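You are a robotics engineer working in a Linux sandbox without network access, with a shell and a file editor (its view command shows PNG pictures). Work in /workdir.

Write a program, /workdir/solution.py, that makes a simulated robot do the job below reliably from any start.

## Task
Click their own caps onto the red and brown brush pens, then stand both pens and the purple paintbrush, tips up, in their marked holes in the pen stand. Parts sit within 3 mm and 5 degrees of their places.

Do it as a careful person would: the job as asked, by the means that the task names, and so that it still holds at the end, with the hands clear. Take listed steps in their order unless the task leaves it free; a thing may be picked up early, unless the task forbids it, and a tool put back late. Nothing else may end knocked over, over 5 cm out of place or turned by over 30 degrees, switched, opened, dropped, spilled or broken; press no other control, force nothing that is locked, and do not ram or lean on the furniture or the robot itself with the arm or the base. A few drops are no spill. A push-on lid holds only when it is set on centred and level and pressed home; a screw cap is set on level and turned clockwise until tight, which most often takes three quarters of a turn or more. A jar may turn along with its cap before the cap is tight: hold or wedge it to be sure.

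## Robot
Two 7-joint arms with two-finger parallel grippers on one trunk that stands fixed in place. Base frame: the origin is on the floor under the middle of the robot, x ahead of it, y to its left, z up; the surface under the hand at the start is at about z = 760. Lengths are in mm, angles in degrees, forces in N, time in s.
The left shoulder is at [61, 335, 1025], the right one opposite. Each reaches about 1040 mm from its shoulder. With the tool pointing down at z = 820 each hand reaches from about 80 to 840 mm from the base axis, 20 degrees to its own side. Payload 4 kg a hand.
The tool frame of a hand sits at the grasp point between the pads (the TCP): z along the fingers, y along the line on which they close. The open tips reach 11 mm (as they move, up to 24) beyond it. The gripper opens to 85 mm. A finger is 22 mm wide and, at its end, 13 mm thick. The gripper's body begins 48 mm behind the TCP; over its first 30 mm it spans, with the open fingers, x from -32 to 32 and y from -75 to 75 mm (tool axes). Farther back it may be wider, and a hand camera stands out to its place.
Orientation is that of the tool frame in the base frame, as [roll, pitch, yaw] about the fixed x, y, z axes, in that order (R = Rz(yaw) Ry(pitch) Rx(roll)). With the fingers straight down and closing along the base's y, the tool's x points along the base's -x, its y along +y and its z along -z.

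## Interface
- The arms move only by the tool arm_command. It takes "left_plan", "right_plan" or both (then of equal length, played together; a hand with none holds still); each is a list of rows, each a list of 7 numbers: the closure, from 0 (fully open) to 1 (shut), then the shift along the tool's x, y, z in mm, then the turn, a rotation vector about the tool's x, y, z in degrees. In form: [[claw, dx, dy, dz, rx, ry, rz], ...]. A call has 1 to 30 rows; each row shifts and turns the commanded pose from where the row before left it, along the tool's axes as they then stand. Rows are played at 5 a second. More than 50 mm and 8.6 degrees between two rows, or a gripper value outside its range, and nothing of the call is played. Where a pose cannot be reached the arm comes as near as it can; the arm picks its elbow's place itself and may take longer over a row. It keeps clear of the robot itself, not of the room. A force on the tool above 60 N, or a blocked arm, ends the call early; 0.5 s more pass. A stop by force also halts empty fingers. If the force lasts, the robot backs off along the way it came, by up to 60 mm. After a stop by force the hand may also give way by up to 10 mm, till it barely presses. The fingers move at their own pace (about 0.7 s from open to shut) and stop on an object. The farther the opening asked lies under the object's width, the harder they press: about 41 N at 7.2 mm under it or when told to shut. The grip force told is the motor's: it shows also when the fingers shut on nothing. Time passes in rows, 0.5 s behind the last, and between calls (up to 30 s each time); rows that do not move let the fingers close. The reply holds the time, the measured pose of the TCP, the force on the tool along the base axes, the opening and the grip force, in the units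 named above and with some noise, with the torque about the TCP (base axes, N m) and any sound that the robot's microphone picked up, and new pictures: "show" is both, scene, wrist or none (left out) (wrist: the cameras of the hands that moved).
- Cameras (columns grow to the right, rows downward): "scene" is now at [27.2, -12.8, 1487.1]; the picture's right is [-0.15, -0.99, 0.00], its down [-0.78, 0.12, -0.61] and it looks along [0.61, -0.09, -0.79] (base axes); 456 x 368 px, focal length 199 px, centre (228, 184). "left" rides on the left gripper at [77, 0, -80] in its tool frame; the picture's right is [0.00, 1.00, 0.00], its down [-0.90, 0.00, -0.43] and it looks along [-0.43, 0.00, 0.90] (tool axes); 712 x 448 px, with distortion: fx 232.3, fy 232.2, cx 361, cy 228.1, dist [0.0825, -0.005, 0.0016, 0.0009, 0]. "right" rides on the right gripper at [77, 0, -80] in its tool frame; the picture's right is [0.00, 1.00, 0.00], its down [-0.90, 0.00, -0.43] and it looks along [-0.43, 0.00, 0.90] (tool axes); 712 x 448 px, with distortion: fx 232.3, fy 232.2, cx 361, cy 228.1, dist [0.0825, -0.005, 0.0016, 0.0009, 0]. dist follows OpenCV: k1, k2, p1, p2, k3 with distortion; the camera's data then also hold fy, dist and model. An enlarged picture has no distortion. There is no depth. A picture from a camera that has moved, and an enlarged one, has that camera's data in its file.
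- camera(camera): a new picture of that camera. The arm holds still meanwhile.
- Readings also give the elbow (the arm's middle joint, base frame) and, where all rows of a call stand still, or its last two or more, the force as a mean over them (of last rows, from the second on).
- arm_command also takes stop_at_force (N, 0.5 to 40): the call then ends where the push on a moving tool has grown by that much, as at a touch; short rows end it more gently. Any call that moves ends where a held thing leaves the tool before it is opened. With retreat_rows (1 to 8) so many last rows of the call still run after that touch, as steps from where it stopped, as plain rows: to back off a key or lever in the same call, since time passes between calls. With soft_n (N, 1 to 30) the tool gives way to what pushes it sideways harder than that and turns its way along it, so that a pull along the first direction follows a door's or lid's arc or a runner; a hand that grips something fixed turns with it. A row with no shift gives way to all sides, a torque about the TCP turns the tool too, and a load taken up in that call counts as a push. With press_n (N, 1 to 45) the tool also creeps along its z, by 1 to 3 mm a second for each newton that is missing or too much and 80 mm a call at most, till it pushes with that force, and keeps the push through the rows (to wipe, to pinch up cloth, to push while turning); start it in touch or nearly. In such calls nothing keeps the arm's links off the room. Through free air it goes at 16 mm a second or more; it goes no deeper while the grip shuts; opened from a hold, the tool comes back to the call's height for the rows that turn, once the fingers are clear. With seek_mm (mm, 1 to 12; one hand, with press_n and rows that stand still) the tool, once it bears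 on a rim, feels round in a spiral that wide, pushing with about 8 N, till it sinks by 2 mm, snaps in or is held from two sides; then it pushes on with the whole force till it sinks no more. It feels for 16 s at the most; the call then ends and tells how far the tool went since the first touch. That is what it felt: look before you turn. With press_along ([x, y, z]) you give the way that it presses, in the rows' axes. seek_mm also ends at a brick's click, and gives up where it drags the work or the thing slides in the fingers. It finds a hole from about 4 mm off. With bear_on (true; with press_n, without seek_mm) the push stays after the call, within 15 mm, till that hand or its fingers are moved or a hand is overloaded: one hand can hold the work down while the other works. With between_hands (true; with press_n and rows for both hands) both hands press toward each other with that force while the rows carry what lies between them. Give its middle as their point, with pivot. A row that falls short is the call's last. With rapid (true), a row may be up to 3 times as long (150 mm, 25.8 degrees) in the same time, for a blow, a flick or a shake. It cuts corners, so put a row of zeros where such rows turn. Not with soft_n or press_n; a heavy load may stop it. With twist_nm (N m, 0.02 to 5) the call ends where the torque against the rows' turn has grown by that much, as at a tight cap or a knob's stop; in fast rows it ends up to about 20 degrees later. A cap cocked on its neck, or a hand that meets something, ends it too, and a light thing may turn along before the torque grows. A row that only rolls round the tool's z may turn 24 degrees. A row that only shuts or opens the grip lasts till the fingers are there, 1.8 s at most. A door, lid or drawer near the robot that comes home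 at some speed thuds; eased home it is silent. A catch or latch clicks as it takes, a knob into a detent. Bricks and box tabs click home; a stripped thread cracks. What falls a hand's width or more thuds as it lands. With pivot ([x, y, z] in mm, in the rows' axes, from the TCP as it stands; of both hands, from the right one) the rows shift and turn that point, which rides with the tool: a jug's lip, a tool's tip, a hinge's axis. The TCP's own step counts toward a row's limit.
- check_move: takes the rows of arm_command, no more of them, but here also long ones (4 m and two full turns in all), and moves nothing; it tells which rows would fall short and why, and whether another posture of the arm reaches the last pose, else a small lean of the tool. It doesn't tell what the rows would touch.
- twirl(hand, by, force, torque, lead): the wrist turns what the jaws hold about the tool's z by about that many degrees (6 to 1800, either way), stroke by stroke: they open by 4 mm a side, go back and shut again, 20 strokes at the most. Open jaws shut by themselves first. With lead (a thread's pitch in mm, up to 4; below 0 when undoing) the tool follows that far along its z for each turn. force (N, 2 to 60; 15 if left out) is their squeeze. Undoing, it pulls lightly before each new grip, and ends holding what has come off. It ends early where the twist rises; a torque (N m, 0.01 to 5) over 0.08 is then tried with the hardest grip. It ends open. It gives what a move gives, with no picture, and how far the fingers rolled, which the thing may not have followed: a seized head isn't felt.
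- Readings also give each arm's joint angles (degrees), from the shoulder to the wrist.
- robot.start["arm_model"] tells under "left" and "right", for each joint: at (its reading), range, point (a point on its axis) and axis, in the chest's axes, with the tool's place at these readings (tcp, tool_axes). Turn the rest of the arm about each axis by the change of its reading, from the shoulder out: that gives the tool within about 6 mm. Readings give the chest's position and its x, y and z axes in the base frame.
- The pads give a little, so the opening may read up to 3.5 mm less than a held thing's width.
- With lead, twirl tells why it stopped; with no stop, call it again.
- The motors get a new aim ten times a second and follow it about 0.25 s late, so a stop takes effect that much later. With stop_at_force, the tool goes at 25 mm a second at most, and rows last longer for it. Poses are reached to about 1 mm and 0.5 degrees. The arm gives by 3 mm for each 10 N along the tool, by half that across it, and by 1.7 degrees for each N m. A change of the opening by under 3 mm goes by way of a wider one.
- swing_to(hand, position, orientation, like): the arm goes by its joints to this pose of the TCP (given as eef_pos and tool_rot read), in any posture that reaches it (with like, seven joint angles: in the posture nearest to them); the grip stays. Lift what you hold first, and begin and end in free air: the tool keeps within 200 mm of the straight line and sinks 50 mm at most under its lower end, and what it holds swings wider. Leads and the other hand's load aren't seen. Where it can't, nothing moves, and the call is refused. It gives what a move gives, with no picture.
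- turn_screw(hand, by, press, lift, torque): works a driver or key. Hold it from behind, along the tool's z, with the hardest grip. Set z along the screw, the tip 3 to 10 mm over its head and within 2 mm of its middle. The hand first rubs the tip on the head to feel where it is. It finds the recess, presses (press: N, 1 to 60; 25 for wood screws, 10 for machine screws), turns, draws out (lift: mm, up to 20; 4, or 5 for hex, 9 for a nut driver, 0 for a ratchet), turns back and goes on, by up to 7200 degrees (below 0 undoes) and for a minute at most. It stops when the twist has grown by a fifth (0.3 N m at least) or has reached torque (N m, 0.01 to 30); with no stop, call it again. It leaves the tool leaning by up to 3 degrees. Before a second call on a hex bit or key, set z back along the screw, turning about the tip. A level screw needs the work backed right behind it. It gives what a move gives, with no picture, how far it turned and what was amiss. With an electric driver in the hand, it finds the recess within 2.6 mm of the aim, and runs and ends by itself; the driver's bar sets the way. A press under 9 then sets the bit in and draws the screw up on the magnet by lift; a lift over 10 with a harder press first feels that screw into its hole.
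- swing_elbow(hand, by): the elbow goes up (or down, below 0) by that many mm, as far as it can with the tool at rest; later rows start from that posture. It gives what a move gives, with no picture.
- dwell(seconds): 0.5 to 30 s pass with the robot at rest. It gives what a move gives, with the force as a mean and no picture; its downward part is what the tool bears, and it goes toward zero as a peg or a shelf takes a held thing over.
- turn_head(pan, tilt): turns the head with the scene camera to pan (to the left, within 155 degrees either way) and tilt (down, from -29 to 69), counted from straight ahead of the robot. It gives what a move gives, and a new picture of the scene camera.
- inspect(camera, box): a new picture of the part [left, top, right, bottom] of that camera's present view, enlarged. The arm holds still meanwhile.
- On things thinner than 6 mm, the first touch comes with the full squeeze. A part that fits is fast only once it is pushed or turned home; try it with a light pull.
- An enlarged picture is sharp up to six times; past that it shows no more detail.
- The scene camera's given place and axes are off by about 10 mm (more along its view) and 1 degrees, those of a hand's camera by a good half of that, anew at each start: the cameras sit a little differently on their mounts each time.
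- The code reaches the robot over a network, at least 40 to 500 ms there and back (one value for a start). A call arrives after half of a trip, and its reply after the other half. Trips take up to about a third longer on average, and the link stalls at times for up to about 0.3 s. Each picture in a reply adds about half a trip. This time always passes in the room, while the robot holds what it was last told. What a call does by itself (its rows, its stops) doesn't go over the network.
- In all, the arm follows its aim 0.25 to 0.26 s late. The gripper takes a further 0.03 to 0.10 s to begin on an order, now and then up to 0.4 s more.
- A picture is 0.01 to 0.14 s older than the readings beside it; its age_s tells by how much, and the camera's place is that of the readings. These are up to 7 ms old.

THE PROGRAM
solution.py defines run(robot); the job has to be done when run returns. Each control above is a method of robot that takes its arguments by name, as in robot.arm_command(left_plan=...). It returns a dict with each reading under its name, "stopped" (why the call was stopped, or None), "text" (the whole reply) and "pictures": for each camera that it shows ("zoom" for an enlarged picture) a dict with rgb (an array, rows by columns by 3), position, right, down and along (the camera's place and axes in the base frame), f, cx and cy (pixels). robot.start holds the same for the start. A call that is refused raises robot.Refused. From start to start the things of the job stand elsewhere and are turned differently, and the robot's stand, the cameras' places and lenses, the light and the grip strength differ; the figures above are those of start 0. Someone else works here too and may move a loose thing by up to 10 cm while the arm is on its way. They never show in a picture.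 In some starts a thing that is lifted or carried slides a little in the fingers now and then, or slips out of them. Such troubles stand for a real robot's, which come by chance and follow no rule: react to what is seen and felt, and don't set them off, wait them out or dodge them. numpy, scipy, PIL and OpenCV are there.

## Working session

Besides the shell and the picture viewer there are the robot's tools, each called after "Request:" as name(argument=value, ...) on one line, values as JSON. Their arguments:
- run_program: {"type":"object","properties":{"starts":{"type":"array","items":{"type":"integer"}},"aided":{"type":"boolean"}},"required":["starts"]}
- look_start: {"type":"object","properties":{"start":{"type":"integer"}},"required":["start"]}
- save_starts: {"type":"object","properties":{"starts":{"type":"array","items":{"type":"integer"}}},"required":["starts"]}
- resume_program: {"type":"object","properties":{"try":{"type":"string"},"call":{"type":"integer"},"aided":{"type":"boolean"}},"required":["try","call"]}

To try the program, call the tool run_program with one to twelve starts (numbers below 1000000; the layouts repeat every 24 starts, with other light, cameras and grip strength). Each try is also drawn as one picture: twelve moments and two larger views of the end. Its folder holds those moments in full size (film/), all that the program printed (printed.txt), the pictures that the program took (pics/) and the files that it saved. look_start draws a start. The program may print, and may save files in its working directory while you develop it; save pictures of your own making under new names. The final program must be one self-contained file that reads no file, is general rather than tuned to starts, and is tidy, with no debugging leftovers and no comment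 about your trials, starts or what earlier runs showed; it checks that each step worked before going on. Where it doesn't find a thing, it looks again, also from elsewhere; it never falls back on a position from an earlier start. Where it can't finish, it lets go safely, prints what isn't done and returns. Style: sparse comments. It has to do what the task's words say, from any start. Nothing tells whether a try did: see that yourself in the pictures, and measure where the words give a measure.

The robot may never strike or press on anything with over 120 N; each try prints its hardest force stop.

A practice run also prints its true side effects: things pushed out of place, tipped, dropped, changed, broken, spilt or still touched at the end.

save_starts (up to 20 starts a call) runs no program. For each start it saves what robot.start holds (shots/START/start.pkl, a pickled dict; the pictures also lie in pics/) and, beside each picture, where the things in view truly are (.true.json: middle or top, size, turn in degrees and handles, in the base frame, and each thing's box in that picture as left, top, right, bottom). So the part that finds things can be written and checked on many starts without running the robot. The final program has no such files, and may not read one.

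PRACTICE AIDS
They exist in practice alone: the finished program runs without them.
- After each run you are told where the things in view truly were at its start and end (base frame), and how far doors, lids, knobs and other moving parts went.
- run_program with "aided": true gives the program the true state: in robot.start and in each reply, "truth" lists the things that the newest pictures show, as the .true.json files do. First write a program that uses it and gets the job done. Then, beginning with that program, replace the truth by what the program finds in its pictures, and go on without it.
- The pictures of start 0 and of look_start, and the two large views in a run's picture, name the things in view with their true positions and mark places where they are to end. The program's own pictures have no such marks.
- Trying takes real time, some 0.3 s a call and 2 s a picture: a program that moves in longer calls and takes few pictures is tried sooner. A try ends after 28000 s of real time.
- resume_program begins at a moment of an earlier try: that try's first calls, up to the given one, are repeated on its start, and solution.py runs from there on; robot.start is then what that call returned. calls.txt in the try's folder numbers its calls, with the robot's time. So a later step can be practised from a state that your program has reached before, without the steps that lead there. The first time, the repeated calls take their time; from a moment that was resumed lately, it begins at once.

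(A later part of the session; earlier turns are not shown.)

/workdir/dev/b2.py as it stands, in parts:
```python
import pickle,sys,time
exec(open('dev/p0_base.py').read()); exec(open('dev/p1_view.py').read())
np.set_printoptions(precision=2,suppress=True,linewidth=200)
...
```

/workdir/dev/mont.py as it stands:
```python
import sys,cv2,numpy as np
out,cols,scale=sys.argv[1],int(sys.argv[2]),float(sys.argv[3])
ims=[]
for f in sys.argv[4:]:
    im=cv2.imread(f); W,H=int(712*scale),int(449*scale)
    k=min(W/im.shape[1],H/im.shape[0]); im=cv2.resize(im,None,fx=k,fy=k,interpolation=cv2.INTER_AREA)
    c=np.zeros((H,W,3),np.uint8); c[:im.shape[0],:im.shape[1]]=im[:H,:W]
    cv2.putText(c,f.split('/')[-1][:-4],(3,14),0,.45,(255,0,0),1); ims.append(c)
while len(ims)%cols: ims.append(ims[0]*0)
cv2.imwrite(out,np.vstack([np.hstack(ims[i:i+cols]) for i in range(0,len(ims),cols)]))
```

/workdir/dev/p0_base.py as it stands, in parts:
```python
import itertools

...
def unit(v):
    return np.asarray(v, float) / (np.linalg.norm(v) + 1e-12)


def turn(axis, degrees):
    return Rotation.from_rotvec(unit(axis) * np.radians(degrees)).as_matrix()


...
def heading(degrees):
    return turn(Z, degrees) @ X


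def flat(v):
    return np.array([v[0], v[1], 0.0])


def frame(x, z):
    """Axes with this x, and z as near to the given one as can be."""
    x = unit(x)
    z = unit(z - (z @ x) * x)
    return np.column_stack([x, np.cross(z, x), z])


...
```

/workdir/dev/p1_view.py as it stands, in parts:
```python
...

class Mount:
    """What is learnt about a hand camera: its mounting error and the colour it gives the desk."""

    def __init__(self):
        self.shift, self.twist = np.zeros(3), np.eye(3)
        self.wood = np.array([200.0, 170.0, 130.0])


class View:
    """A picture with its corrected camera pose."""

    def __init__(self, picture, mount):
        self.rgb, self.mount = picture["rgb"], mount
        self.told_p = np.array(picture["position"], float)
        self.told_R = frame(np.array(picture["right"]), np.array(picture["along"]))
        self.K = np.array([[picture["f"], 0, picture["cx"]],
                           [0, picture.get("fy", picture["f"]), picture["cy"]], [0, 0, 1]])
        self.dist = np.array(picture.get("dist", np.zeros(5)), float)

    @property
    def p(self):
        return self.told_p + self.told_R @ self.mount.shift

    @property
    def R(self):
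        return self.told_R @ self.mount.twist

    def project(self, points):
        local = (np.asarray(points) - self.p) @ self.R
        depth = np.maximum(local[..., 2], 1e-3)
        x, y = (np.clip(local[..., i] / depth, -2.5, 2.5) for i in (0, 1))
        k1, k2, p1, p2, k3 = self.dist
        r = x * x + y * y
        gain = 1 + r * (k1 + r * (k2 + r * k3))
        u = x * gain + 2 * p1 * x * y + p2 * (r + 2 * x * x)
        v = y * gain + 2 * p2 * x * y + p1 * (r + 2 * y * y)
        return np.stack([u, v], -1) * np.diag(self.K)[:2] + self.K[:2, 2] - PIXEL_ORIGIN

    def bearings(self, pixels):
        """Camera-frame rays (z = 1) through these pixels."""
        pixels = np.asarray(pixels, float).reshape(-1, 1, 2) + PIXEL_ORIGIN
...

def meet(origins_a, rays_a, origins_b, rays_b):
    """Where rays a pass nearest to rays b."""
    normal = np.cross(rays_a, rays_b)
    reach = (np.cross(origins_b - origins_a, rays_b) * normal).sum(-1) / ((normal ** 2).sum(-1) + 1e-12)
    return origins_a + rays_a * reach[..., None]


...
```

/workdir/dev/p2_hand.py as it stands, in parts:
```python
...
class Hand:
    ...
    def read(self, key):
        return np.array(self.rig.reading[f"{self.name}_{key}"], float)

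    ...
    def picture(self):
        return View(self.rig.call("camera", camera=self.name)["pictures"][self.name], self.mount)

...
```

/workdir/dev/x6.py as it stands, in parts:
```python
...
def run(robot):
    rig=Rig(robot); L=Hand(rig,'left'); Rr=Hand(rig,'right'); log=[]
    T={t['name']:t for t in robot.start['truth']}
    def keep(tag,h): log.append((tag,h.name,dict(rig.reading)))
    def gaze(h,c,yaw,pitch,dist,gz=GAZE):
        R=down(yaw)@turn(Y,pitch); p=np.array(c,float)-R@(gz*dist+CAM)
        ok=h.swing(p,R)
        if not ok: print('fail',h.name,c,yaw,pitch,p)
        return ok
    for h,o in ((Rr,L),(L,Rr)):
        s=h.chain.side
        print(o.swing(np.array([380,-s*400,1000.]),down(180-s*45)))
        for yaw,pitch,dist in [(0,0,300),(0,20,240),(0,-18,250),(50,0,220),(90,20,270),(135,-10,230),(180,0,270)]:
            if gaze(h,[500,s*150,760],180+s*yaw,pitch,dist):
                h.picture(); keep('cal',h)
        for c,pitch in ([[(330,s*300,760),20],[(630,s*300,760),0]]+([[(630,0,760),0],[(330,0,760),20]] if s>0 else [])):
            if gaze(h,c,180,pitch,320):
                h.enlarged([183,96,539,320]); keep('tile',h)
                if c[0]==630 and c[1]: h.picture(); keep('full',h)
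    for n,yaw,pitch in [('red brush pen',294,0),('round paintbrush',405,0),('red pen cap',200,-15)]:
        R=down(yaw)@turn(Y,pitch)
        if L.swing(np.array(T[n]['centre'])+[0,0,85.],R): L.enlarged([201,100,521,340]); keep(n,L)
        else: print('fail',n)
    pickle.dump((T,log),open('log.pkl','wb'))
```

View /workdir/m.png

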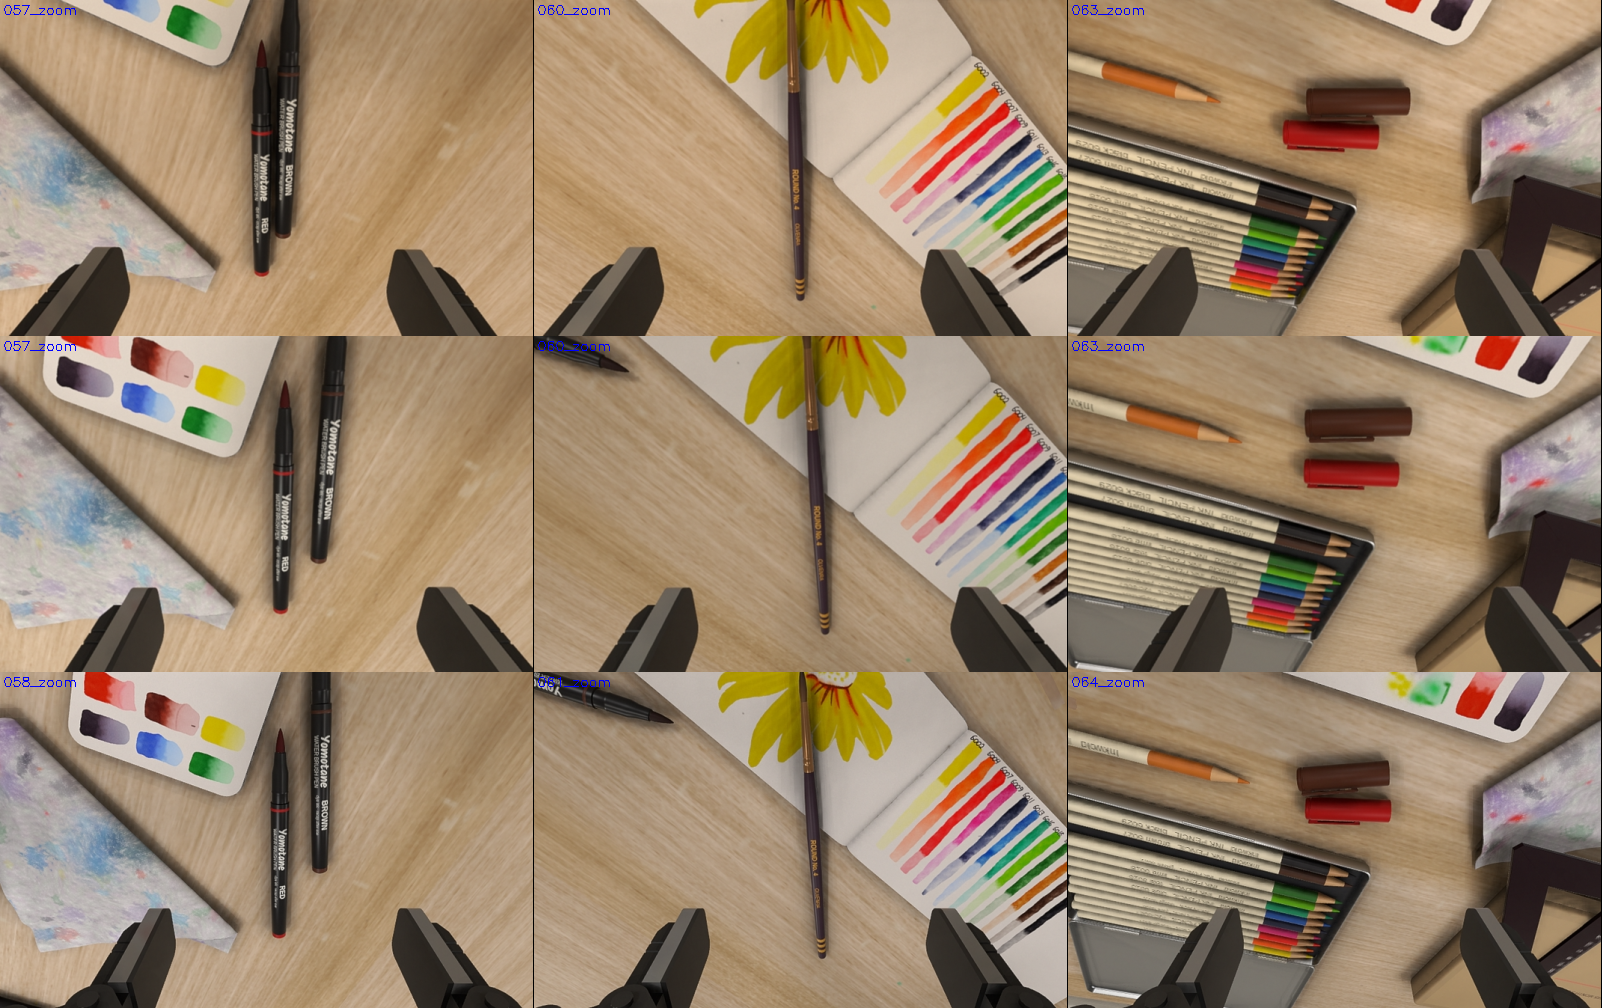

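```bash
cd /workdir && python3 - <<'EOF'
import re
s=open('dev/p1_view.py').read()
a=s.index('class Mount:'); b=s.index('def meet(')
new='''class Mount:
    """What is learnt about a hand camera: its mounting error and the colour it gives the desk."""

    def __init__(self):
        self.shift, self.twist = np.zeros(3), np.eye(3)
        self.wood = np.zeros(3, np.float32)


def box_points(low, high):
    return np.array(list(itertools.product(*np.linspace(low, high, 4).T)))


def gripper_boxes(p, R, gap):
    """Point clouds whose hulls enclose the fingers, their links and the palm."""
    half, reach = gap / 2, finger_reach(gap)
    finger = [((-12.5, half - 1, reach - 42), (12.5, half + 16, reach + 1.5)),
              ((-16, half + 4, reach - 62), (16, half + 30, reach - 36)),
              ((-21, 8, -75), (21, half + 36, reach - 55))]
    clouds = [box_points(*box) * [1, side, 1] for box in finger for side in (-1, 1)]
    return [p + cloud @ R.T for cloud in clouds + [box_points((-39, -45, -140), (39, 45, -62))]]


def finger_reach(gap):
    """How far the fingertips stand out beyond the TCP."""
    return 24 - 13 * (np.clip(gap, 0, 85) / 85) ** 2.7


class View:
    """A picture with its corrected camera pose; the grippers in it are masked."""

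    def __init__(self, picture, mount, grippers):
        self.rgb, self.mount, self.grippers = picture["rgb"], mount, grippers
        self.told_p = np.array(picture["position"], float)
        self.told_R = frame(np.array(picture["right"]), np.array(picture["along"]))
        self.K = np.array([[picture["f"], 0, picture["cx"] - 0.5],
                           [0, picture.get("fy", picture["f"]), picture["cy"] - 0.5], [0, 0, 1]])
        self.dist = np.array(picture.get("dist", np.zeros(5)), float)

    @property
    def p(self):
        return self.told_p + self.told_R @ self.mount.shift

    @property
    def R(self):
        return self.told_R @ self.mount.twist

    @functools.cached_property
    def clear(self):
        mask = np.zeros(self.rgb.shape[:2], np.uint8)
        mask[2:-2, 2:-2] = 1
        for cloud in self.grippers:
            ahead = cloud[(cloud - self.p) @ self.R[:, 2] > 5]
            if len(ahead) > 2:
                cv2.fillConvexPoly(mask, cv2.convexHull(self.project(ahead).astype(np.int32)), 0)
        return mask

    def project(self, points):
        local = (np.asarray(points) - self.p) @ self.R
        depth = np.maximum(local[..., 2], 1e-3)
        x, y = (np.clip(local[..., i] / depth, -2.5, 2.5) for i in (0, 1))
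        k1, k2, p1, p2, k3 = self.dist
        r = x * x + y * y
        gain = 1 + r * (k1 + r * (k2 + r * k3))
        u = x * gain + 2 * p1 * x * y + p2 * (r + 2 * x * x)
        v = y * gain + 2 * p2 * x * y + p1 * (r + 2 * y * y)
        return np.stack([u, v], -1) * np.diag(self.K)[:2] + self.K[:2, 2]

    def bearings(self, pixels):
        """Camera-frame rays (z = 1) through these pixels."""
        pixels = np.asarray(pixels, float).reshape(-1, 1, 2)
        xy = cv2.undistortPointsIter(pixels, self.K, self.dist, None, None, (3, 30, 1e-8))[:, 0]
        return np.column_stack([xy, np.ones(len(xy))])

    def on_level(self, pixels, z):
        rays = self.bearings(pixels) @ self.R.T
        return self.p + rays * ((z - self.p[2]) / np.minimum(rays[:, 2:], -1e-3))

    def grain(self, point):
        """The size of a pixel at that place."""
        return (point - self.p) @ self.R[:, 2] / self.K[0, 0]

    def sample(self, points):
        """Tones (log red/green, log green, log blue/green, all 0 on wood) at a grid of places, and which are seen."""
        u, v = np.moveaxis(self.project(points).astype(np.float32), -1, 0)
        rgb = cv2.remap(self.rgb.astype(np.float32), u, v, cv2.INTER_LINEAR, borderMode=cv2.BORDER_REPLICATE)
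        tones = np.log(rgb + 8)
        tones[..., ::2] -= tones[..., 1:2]
        return tones - self.mount.wood, cv2.remap(self.clear, u, v, cv2.INTER_NEAREST) > 0


'''
open('dev/p1_view.py','w').write(s[:a]+new+s[b:])
s=open('dev/p0_base.py').read().replace('import itertools','import functools\nimport itertools'); open('dev/p0_base.py','w').write(s)
EOF
cat > dev/lib.py <<'EOF'
import pickle,sys,time,os
for f in ['p0_base','p1_view','p3_find']:
    if os.path.exists(f'/workdir/dev/{f}.py'): exec(compile(open(f'/workdir/dev/{f}.py').read(),f+'.py','exec'))
np.set_printoptions(precision=2,suppress=True,linewidth=200)
S=[0,1,2,5,6,7,11,12,13,15,16,21]
def grips(r):
    return [c for h in('left','right') for c in gripper_boxes(np.array(r[h+'_eef_pos']),Rotation.from_euler('xyz',r[h+'_tool_rot'],degrees=True).as_matrix(),r[h+'_finger_gap'])]
def load(s):
    T,log=pickle.load(open(f'/workdir/runs/009_start{s}/log.pkl','rb'))
    M=pickle.load(open('/workdir/dev/mounts.pkl','rb')); mounts={}
    for h in('left','right'):
        m=Mount(); m.shift,m.twist,_=M[s,h]; mounts[h]=m
    V=[(t,h,View(list(r['pictures'].values())[0],mounts[h],grips(r))) for t,h,r in log]
    for h in mounts:
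        g=np.stack([*np.meshgrid(np.arange(300,750,4.),np.arange(-350,350,4.),indexing='ij')],-1); g=np.dstack([g,np.full(g.shape[:2],760.)])
        px=np.vstack([a[b] for a,b in (v.sample(g) for t,hh,v in V if hh==h and t=='cal')])
        mounts[h].wood=np.median(px,0)
    return T,V,mounts
def save(name,rgb): cv2.imwrite(name,np.ascontiguousarray(np.clip(rgb,0,255).astype(np.uint8)[...,::-1]))
EOF
cat > dev/b3.py <<'EOF'
exec(open('dev/lib.py').read())
for s in S:
    T,V,m=load(s)
    g=np.stack([*np.meshgrid(np.arange(380,440,2.),np.arange(100,200,2.),indexing='ij')],-1); g=np.dstack([g,np.full(g.shape[:2],760.)])
    o=[]
    for t,h,v in V:
        a,b=v.sample(g)
        if h=='left' and b.mean()>.3: o.append(np.median(a[b],0))
    o=np.array(o); print(s,m['left'].wood,m['right'].wood,'G',o[:,1],'R',o[:,0].std().round(3),o[:,0].mean().round(3))
T,V,m=load(0)
ims=[]
def over(v):
    im=v.rgb.copy(); e=cv2.morphologyEx(v.clear,cv2.MORPH_GRADIENT,np.ones((2,2)))>0; im[e]=(0,255,0); c=np.zeros((449,712,3),np.uint8); c[:im.shape[0],:im.shape[1]]=im[:449,:712]; return c
ims=[over(V[10][2]),over(V[-3][2])]
mm=pickle.load(open('dev/m3.pkl','rb')); print(mm)
log=pickle.load(open('runs/007_start3/log.pkl','rb'))
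print([(t,list(r['pictures'])) for t,r in log])
save('m.png',np.hstack(ims))
EOF
python3 dev/b3.py
```

```text
0 [ 0.18  5.12 -0.24] [ 0.16  5.14 -0.23] G [-0.03  0.05 -0.08 -0.02  0.01  0.04  0.09 -0.05 -0.19 -0.04] R 0.008 0.017
1 [ 0.16  5.38 -0.24] [ 0.19  5.18 -0.23] G [-0.02  0.08  0.04  0.03  0.01  0.09 -0.   -0.07 -0.08] R 0.024 -0.008
2 [ 0.12  5.16 -0.16] [ 0.14  5.24 -0.19] G [-0.07  0.02  0.02 -0.06  0.03  0.04 -0.08 -0.05 -0.13] R 0.005 0.021
5 [ 0.15  5.09 -0.21] [ 0.16  5.03 -0.21] G [ 0.04 -0.    0.07 -0.04 -0.05  0.11 -0.01 -0.01 -0.1   0.09] R 0.003 -0.0
6 [ 0.13  5.13 -0.13] [ 0.13  5.15 -0.14] G [ 0.05  0.02 -0.08 -0.05  0.02  0.05  0.06  0.03  0.    0.03  0.04] R 0.006 0.019
7 [ 0.1   5.24 -0.11] [ 0.14  5.16 -0.13] G [ 0.05  0.02  0.02  0.03  0.02  0.04 -0.03  0.04 -0.21  0.06 -0.04] R 0.009 0.015
11 [ 0.07  5.07 -0.12] [ 0.06  4.87 -0.12] G [-0.06  0.07  0.04  0.04  0.01 -0.02 -0.02  0.04 -0.08] R 0.004 0.019
12 [ 0.03  5.01 -0.11] [ 0.09  5.   -0.13] G [ 0.01 -0.09 -0.   -0.   -0.01  0.03 -0.02 -0.1  -0.05 -0.07 -0.16] R 0.007 0.018
13 [ 0.14  5.19 -0.17] [ 0.16  5.21 -0.16] G [ 0.07 -0.05 -0.03  0.02  0.02 -0.04 -0.01 -0.1  -0.14 -0.12] R 0.005 0.018
15 [ 0.05  5.26 -0.14] [ 0.1   5.15 -0.18] G [ 0.07 -0.01  0.02  0.03 -0.04 -0.    0.   -0.1  -0.03 -0.01] R 0.007 0.018
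16 [ 0.1   5.2  -0.12] [ 0.06  5.1  -0.12] G [ 0.05  0.02  0.04  0.04 -0.02 -0.04 -0.09  0.09 -0.04  0.19  0.04] R 0.002 0.001
21 [ 0.15  5.1  -0.18] [ 0.14  5.18 -0.19] G [ 0.02 -0.01  0.    0.02  0.02  0.04 -0.02 -0.19  0.04 -0.06] R 0.008 0.018
(array([-3.52, -2.01, -5.74]), array([[ 1.  , -0.01, -0.  ],
       [ 0.01,  1.  , -0.  ],
       [ 0.  ,  0.  ,  1.  ]]))
[('pre', ['zoom']), ('held', ['zoom']), ('pic', ['left']), ('cap', ['zoom']), ('pre', ['zoom']), ('held', ['zoom']), ('pic', ['left']), ('pre', ['zoom']), ('held', ['zoom']), ('pre', ['zoom']), ('held', ['zoom']), ('pic', ['left']), ('pic', ['right']), ('mate', ['zoom']), ('mate', ['zoom'])]
```

View /workdir/m.png

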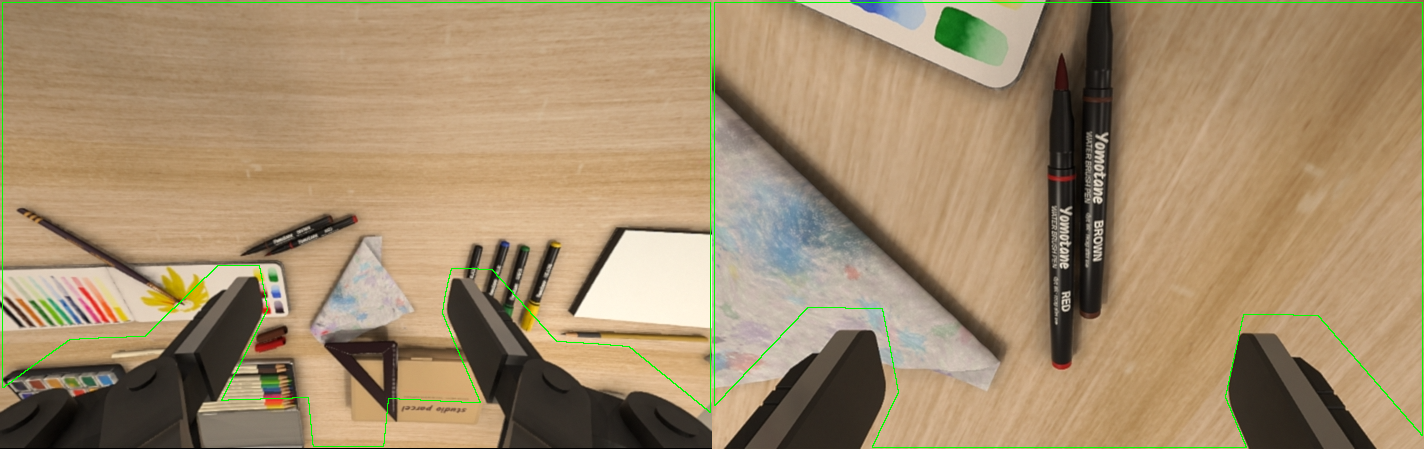

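```bash
cd /workdir && cat > dev/p3_find.py <<'EOF'


# ---------------------------------------------------------------- rods

OUTLINES = {
    "pen": ([0, 3, 35, 94.3, 94.4, 110, 115, 120.7, 131.5], [4.4, 4.55, 5.1, 5.1, 4.3, 4.3, 3.2, 2.7, 0.3]),
    "cap": ([0, 1.5, 46], [5.5, 6.35, 6.35]),
    "capped pen": ([0, 3, 35, 94.3, 94.4, 140.4], [4.4, 4.55, 5.1, 5.1, 6.35, 6.35]),
    "paintbrush": ([0, 50, 90, 105, 138.5, 172, 180, 187], [2.8, 3.3, 3.65, 3.65, 2.5, 2.1, 2.0, 0.3]),
}


@dataclasses.dataclass
class Rod:
    """A long thing. Stations count in mm from its butt, or from a cap's closed end."""
    kind: str
    colour: str
    base: np.ndarray
    along: np.ndarray

    @property
    def length(self):
        return OUTLINES[self.kind][0][-1]

    @property
    def middle(self):
        return self.at(self.length / 2)

    def at(self, stations):
        return self.base + np.multiply.outer(stations, self.along)

    def radius(self, stations):
        return np.interp(stations, *OUTLINES[self.kind])

    def but(self, **changes):
        return dataclasses.replace(self, **changes)

    def reversed(self):
        return self.but(base=self.at(self.length), along=-self.along)

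    def __str__(self):
        return f"{self.colour} {self.kind}"


def sight(view, rod, span, reach):
    """Follows the rod's two edges in a view.

    Gives the direction across it, its offsets that way at the span's ends, and how many mm of edge were found.
    """
    stations = np.linspace(*span, int(span[1] - span[0]) + 1)
    across = unit(np.cross(rod.along, rod.middle - view.p))
    step = 0.2 if reach < 8 else 0.4
    lateral = np.arange(-reach - 9, reach + 9.01, step)
    tones, seen = view.sample(rod.at(stations)[:, None] + lateral[:, None] * across)
    blur = max(0.35, step, 0.6 * view.grain(rod.middle))
    shade = np.exp(0.5 * tones[..., 1])
    slope = ndimage.gaussian_filter1d(shade, blur / step, axis=1, order=1) * (blur / step)
    slope = np.tanh(slope / 0.12) * ndimage.minimum_filter1d(seen, 5, axis=1)
    rows, share = np.arange(len(stations)), np.linspace(0, 1, len(stations))
    radii = rod.radius(stations)

    def edges(first, last):
        centres = first[..., None] * (1 - share) + last[..., None] * share - lateral[0]
        grid = np.broadcast_to(rows, centres.shape)
        return sum(side * ndimage.map_coordinates(slope, [grid, (centres + side * radii) / step], order=1).sum(-1)
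                   for side in (-1, 1)) / 2

    best = np.zeros(2)
    for width, pitch in ((reach, 2 * step), (0.6, 0.06)):
        trials = np.arange(-width, width + 1e-6, pitch)
        first, last = np.meshgrid(best[0] + trials, best[1] + trials)
        scores = edges(first, last)
        best = np.array([first.flat[scores.argmax()], last.flat[scores.argmax()]])
    return across, best, scores.max()
EOF
sed -i 's/^import functools/import dataclasses\nimport functools/' dev/p0_base.py
cat > dev/b4.py <<'EOF'
exec(open('dev/lib.py').read())
def rod_of(T,n):
    t=T[n]; kind='cap' if 'cap' in n else 'paintbrush' if 'paint' in n else 'pen'
    d=heading(t['yaw']+90)
    if kind=='paintbrush': d=turn(np.cross(heading(45),Z),5)@heading(45)
    r=Rod(kind,n.split()[0],np.zeros(3),d); r.base=np.array(t['centre'])-d*r.length/2
    if kind!='paintbrush': r.base[2]=760+r.radius(40)
    return r
if __name__=='__main__':
  strips={}
  for s in S:
    T,V,m=load(s)
    for n,tag in [('red brush pen',)*2,('brown brush pen','red brush pen'),('round paintbrush',)*2,('red pen cap',)*2,('brown pen cap','red pen cap')]:
        v=[v for t,h,v in V if t==tag][0]; r=rod_of(T,n)
        span={'pen':(2,118),'cap':(2,45),'paintbrush':(2,138)}[r.kind]
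        t0=time.time(); o=[]
        for k in range(2):
            ac,b,sc=sight(v,r,span,(12 if r.kind=='paintbrush' else 5) if k==0 else 2)
            a,e=r.at(np.array(span))+b[:,None]*ac; d=unit(e-a); r=r.but(base=a-d*span[0],along=d); o.append((b,round(sc/(span[1]-span[0]),2)))
        if s in(0,12): print(s,n,o,round(time.time()-t0,2),np.degrees(np.arctan2(d[1],d[0])).round(1))
        st=np.arange(-10,r.length+10,.25); lat=np.arange(-11,11,.25)
        tones,seen=v.sample(r.at(st)[None]+lat[:,None,None]*ac)
        strips.setdefault(n,[]).append((tones,seen))
  pickle.dump(strips,open('dev/strips.pkl','wb'))
  def rgb(t): 
    t=t+np.array([.14,5.15,-.18]); t[...,::2]+=t[...,1:2]; return np.exp(t)-8
  cols=[np.vstack([rgb(t)*(.5+.5*s[...,None]) for t,s in strips[n]]) for n in strips]
  save('m.png',cv2.resize(np.hstack(cols),None,fx=.7,fy=.7,interpolation=cv2.INTER_AREA))
EOF
python3 dev/b4.py
```

```text
0 red brush pen [(array([0.38, 1.  ]), np.float32(0.45)), (array([-0.06,  0.06]), np.float32(0.45))] 0.04 -65.6
0 brown brush pen [(array([1.46, 2.02]), np.float32(0.39)), (array([-0., -0.]), np.float32(0.39))] 0.04 -65.7
0 round paintbrush [(array([-2.72,  2.22]), np.float32(0.46)), (array([-0.  ,  0.06]), np.float32(0.45))] 0.05 47.1
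0 red pen cap [(array([-1.12,  0.2 ]), np.float32(0.4)), (array([-0.06,  0.06]), np.float32(0.4))] 0.02 109.6
0 brown pen cap [(array([-0.6 ,  0.82]), np.float32(0.29)), (array([-0.  ,  0.12]), np.float32(0.29))] 0.02 112.8
12 red brush pen [(array([-0.42, -0.72]), np.float32(0.47)), (array([-0., -0.]), np.float32(0.47))] 0.04 -66.1
12 brown brush pen [(array([-1.06, -1.12]), np.float32(0.44)), (array([ 0.06, -0.12]), np.float32(0.44))] 0.04 -63.1
12 round paintbrush [(array([-6.76,  2.46]), np.float32(0.38)), (array([-0., -0.]), np.float32(0.37))] 0.05 48.9
12 red pen cap [(array([-0.2 ,  1.92]), np.float32(0.39)), (array([-0.06,  0.06]), np.float32(0.38))] 0.02 109.4
12 brown pen cap [(array([0.6 , 0.82]), np.float32(0.27)), (array([0.06, 0.06]), np.float32(0.27))] 0.02 115.3
```

View /workdir/m.png

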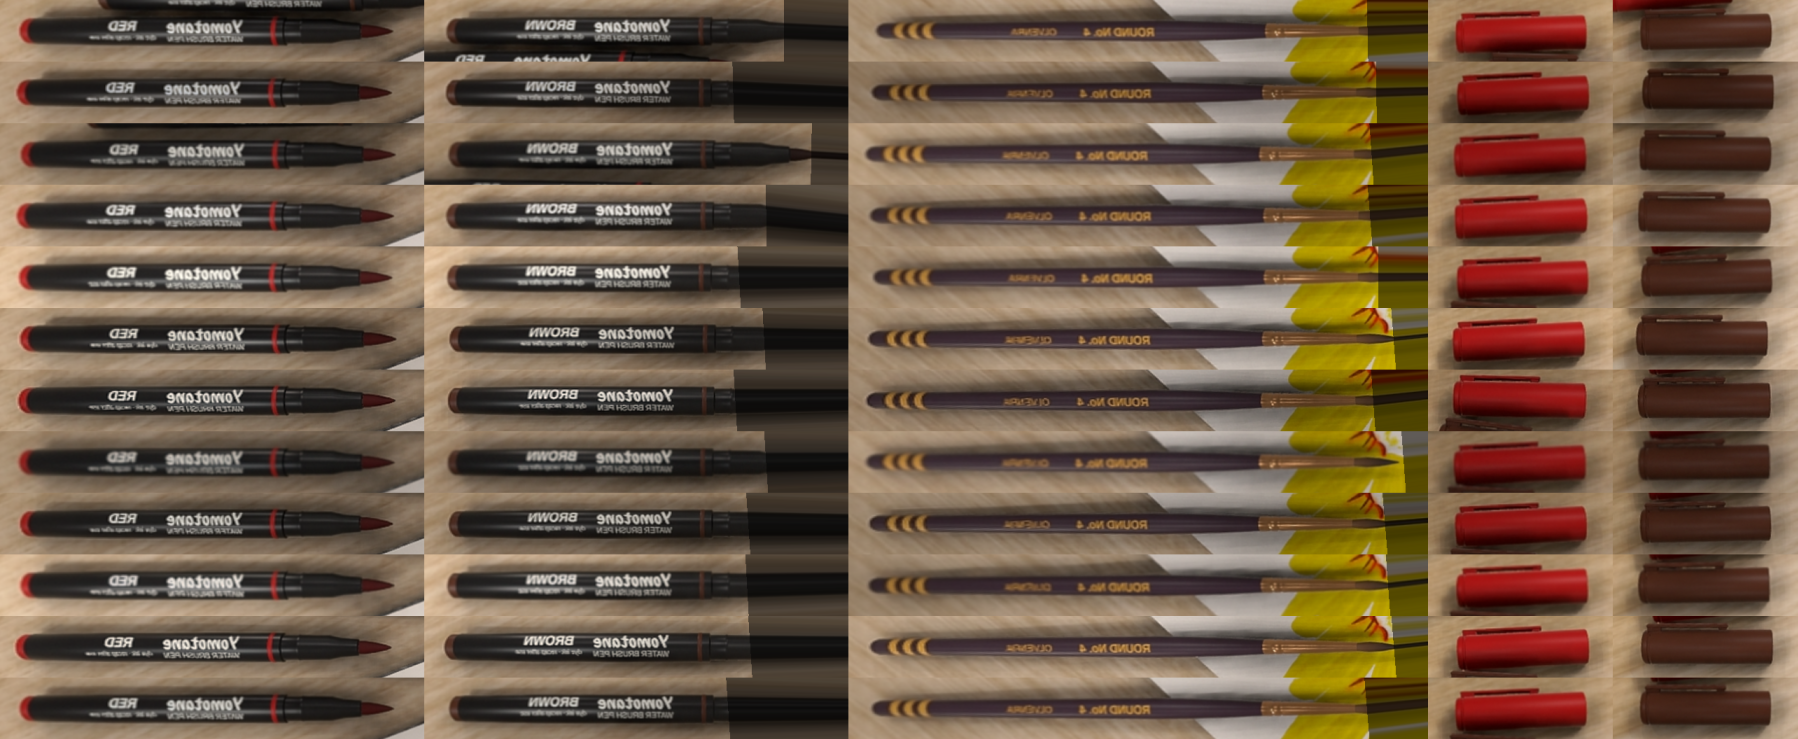

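```bash
cd /workdir && cat > dev/b5.py <<'EOF'
exec(open('dev/lib.py').read())
strips=pickle.load(open('dev/strips.pkl','rb'))
def rgb(t): 
    t=t+np.array([.14,5.15,-.18]); t[...,::2]+=t[...,1:2]; return np.exp(t)-8
ims=[np.hstack([rgb(strips[n][k][0]) for k in (3,5)]) for n in('red pen cap','brown pen cap')]
im=cv2.resize(np.vstack(ims),None,fx=2.5,fy=2.5,interpolation=cv2.INTER_CUBIC)
for y in (-6.35,6.35,22-6.35,22+6.35): im[int((y+11.125)*10),::4]=(0,255,0)
save('m.png',im)
def stat(n,a,b,w=2):
    o=np.array([np.median(t[int((11-w)*4):int((11+w)*4),int((a+10)*4):int((b+10)*4)].reshape(-1,3),0) for t,s in strips[n] if s[44,int((b+10)*4)]])
    if len(o): print(n,a,b,'mean',o.mean(0),'min',o.min(0),'max',o.max(0))
for n in('red brush pen','brown brush pen'):
    for a,b in[(-1,1),(6,20),(30,75),(90,91.5),(100,115),(123,127)]: stat(n,a,b,1.2)
for n in('red pen cap','brown pen cap'): stat(n,5,40,4)
for a,b in[(0,4),(7,9),(25,45),(105,130),(142,160),(174,180)]: stat('round paintbrush',a,b,1.2)
EOF
python3 dev/b5.py; python3 dev/mont.py m2.png 2 1 runs/004_start0/pics/010_zoom.png runs/004_start0/pics/004_zoom.png runs/007_start3/pics/095_zoom.png runs/007_start3/pics/096_zoom.png
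```

```text
red brush pen -1 1 mean [ 0.65 -1.51  0.14] min [-0.02 -1.72  0.12] max [ 0.98 -1.29  0.16]
red brush pen 6 20 mean [-0.09 -1.52  0.16] min [-0.11 -1.63  0.15] max [-0.08 -1.37  0.18]
red brush pen 30 75 mean [-0.12 -0.27  0.15] min [-0.13 -0.52  0.14] max [-0.12  0.01  0.16]
red brush pen 90 91.5 mean [-0.1  -1.53  0.17] min [-0.14 -1.73  0.14] max [-0.08 -1.37  0.19]
red brush pen 100 115 mean [-0.1  -1.53  0.16] min [-0.12 -1.64  0.14] max [-0.08 -1.33  0.17]
red brush pen 123 127 mean [ 0.66 -1.76  0.13] min [ 0.62 -1.89  0.1 ] max [ 0.69 -1.6   0.16]
brown brush pen -1 1 mean [ 0.25 -1.06 -0.01] min [ 0.17 -1.22 -0.05] max [ 0.31 -0.91  0.04]
brown brush pen 6 20 mean [-0.1  -1.46  0.16] min [-0.12 -1.61  0.15] max [-0.09 -1.3   0.17]
brown brush pen 30 75 mean [-0.12 -0.65  0.15] min [-0.13 -0.94  0.14] max [-0.11 -0.36  0.16]
brown brush pen 90 91.5 mean [-0.01 -1.49  0.11] min [-0.1  -1.72  0.04] max [ 0.2  -1.33  0.15]
brown brush pen 100 115 mean [-0.09 -1.53  0.14] min [-0.09 -1.55  0.13] max [-0.09 -1.51  0.15]
brown brush pen 123 127 mean [ 0.16 -1.68  0.1 ] min [ 0.16 -1.68  0.1 ] max [ 0.16 -1.68  0.1 ]
red pen cap 5 40 mean [ 1.45 -1.71  0.14] min [ 1.39 -1.85  0.11] max [ 1.52 -1.59  0.16]
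brown pen cap 5 40 mean [ 0.37 -1.33 -0.09] min [ 0.36 -1.52 -0.11] max [ 0.4  -1.24 -0.07]
round paintbrush 0 4 mean [ 0.14 -1.24  0.19] min [ 0.1  -1.46 -0.06] max [ 0.16 -1.    0.26]
round paintbrush 7 9 mean [ 0.22 -0.94 -0.29] min [ 0.15 -1.32 -0.44] max [ 0.27 -0.28 -0.15]
round paintbrush 25 45 mean [ 0.13 -1.24  0.31] min [ 0.11 -1.4   0.29] max [ 0.16 -1.13  0.33]
round paintbrush 105 130 mean [ 0.08 -1.15  0.29] min [ 0.06 -1.29  0.27] max [ 0.12 -1.03  0.31]
round paintbrush 142 160 mean [ 0.21 -0.73 -0.25] min [ 0.2  -0.88 -0.27] max [ 0.22 -0.59 -0.23]
round paintbrush 174 180 mean [ 0.17 -1.09 -0.15] min [ 0.16 -1.23 -0.17] max [ 0.19 -1.01 -0.13]
```

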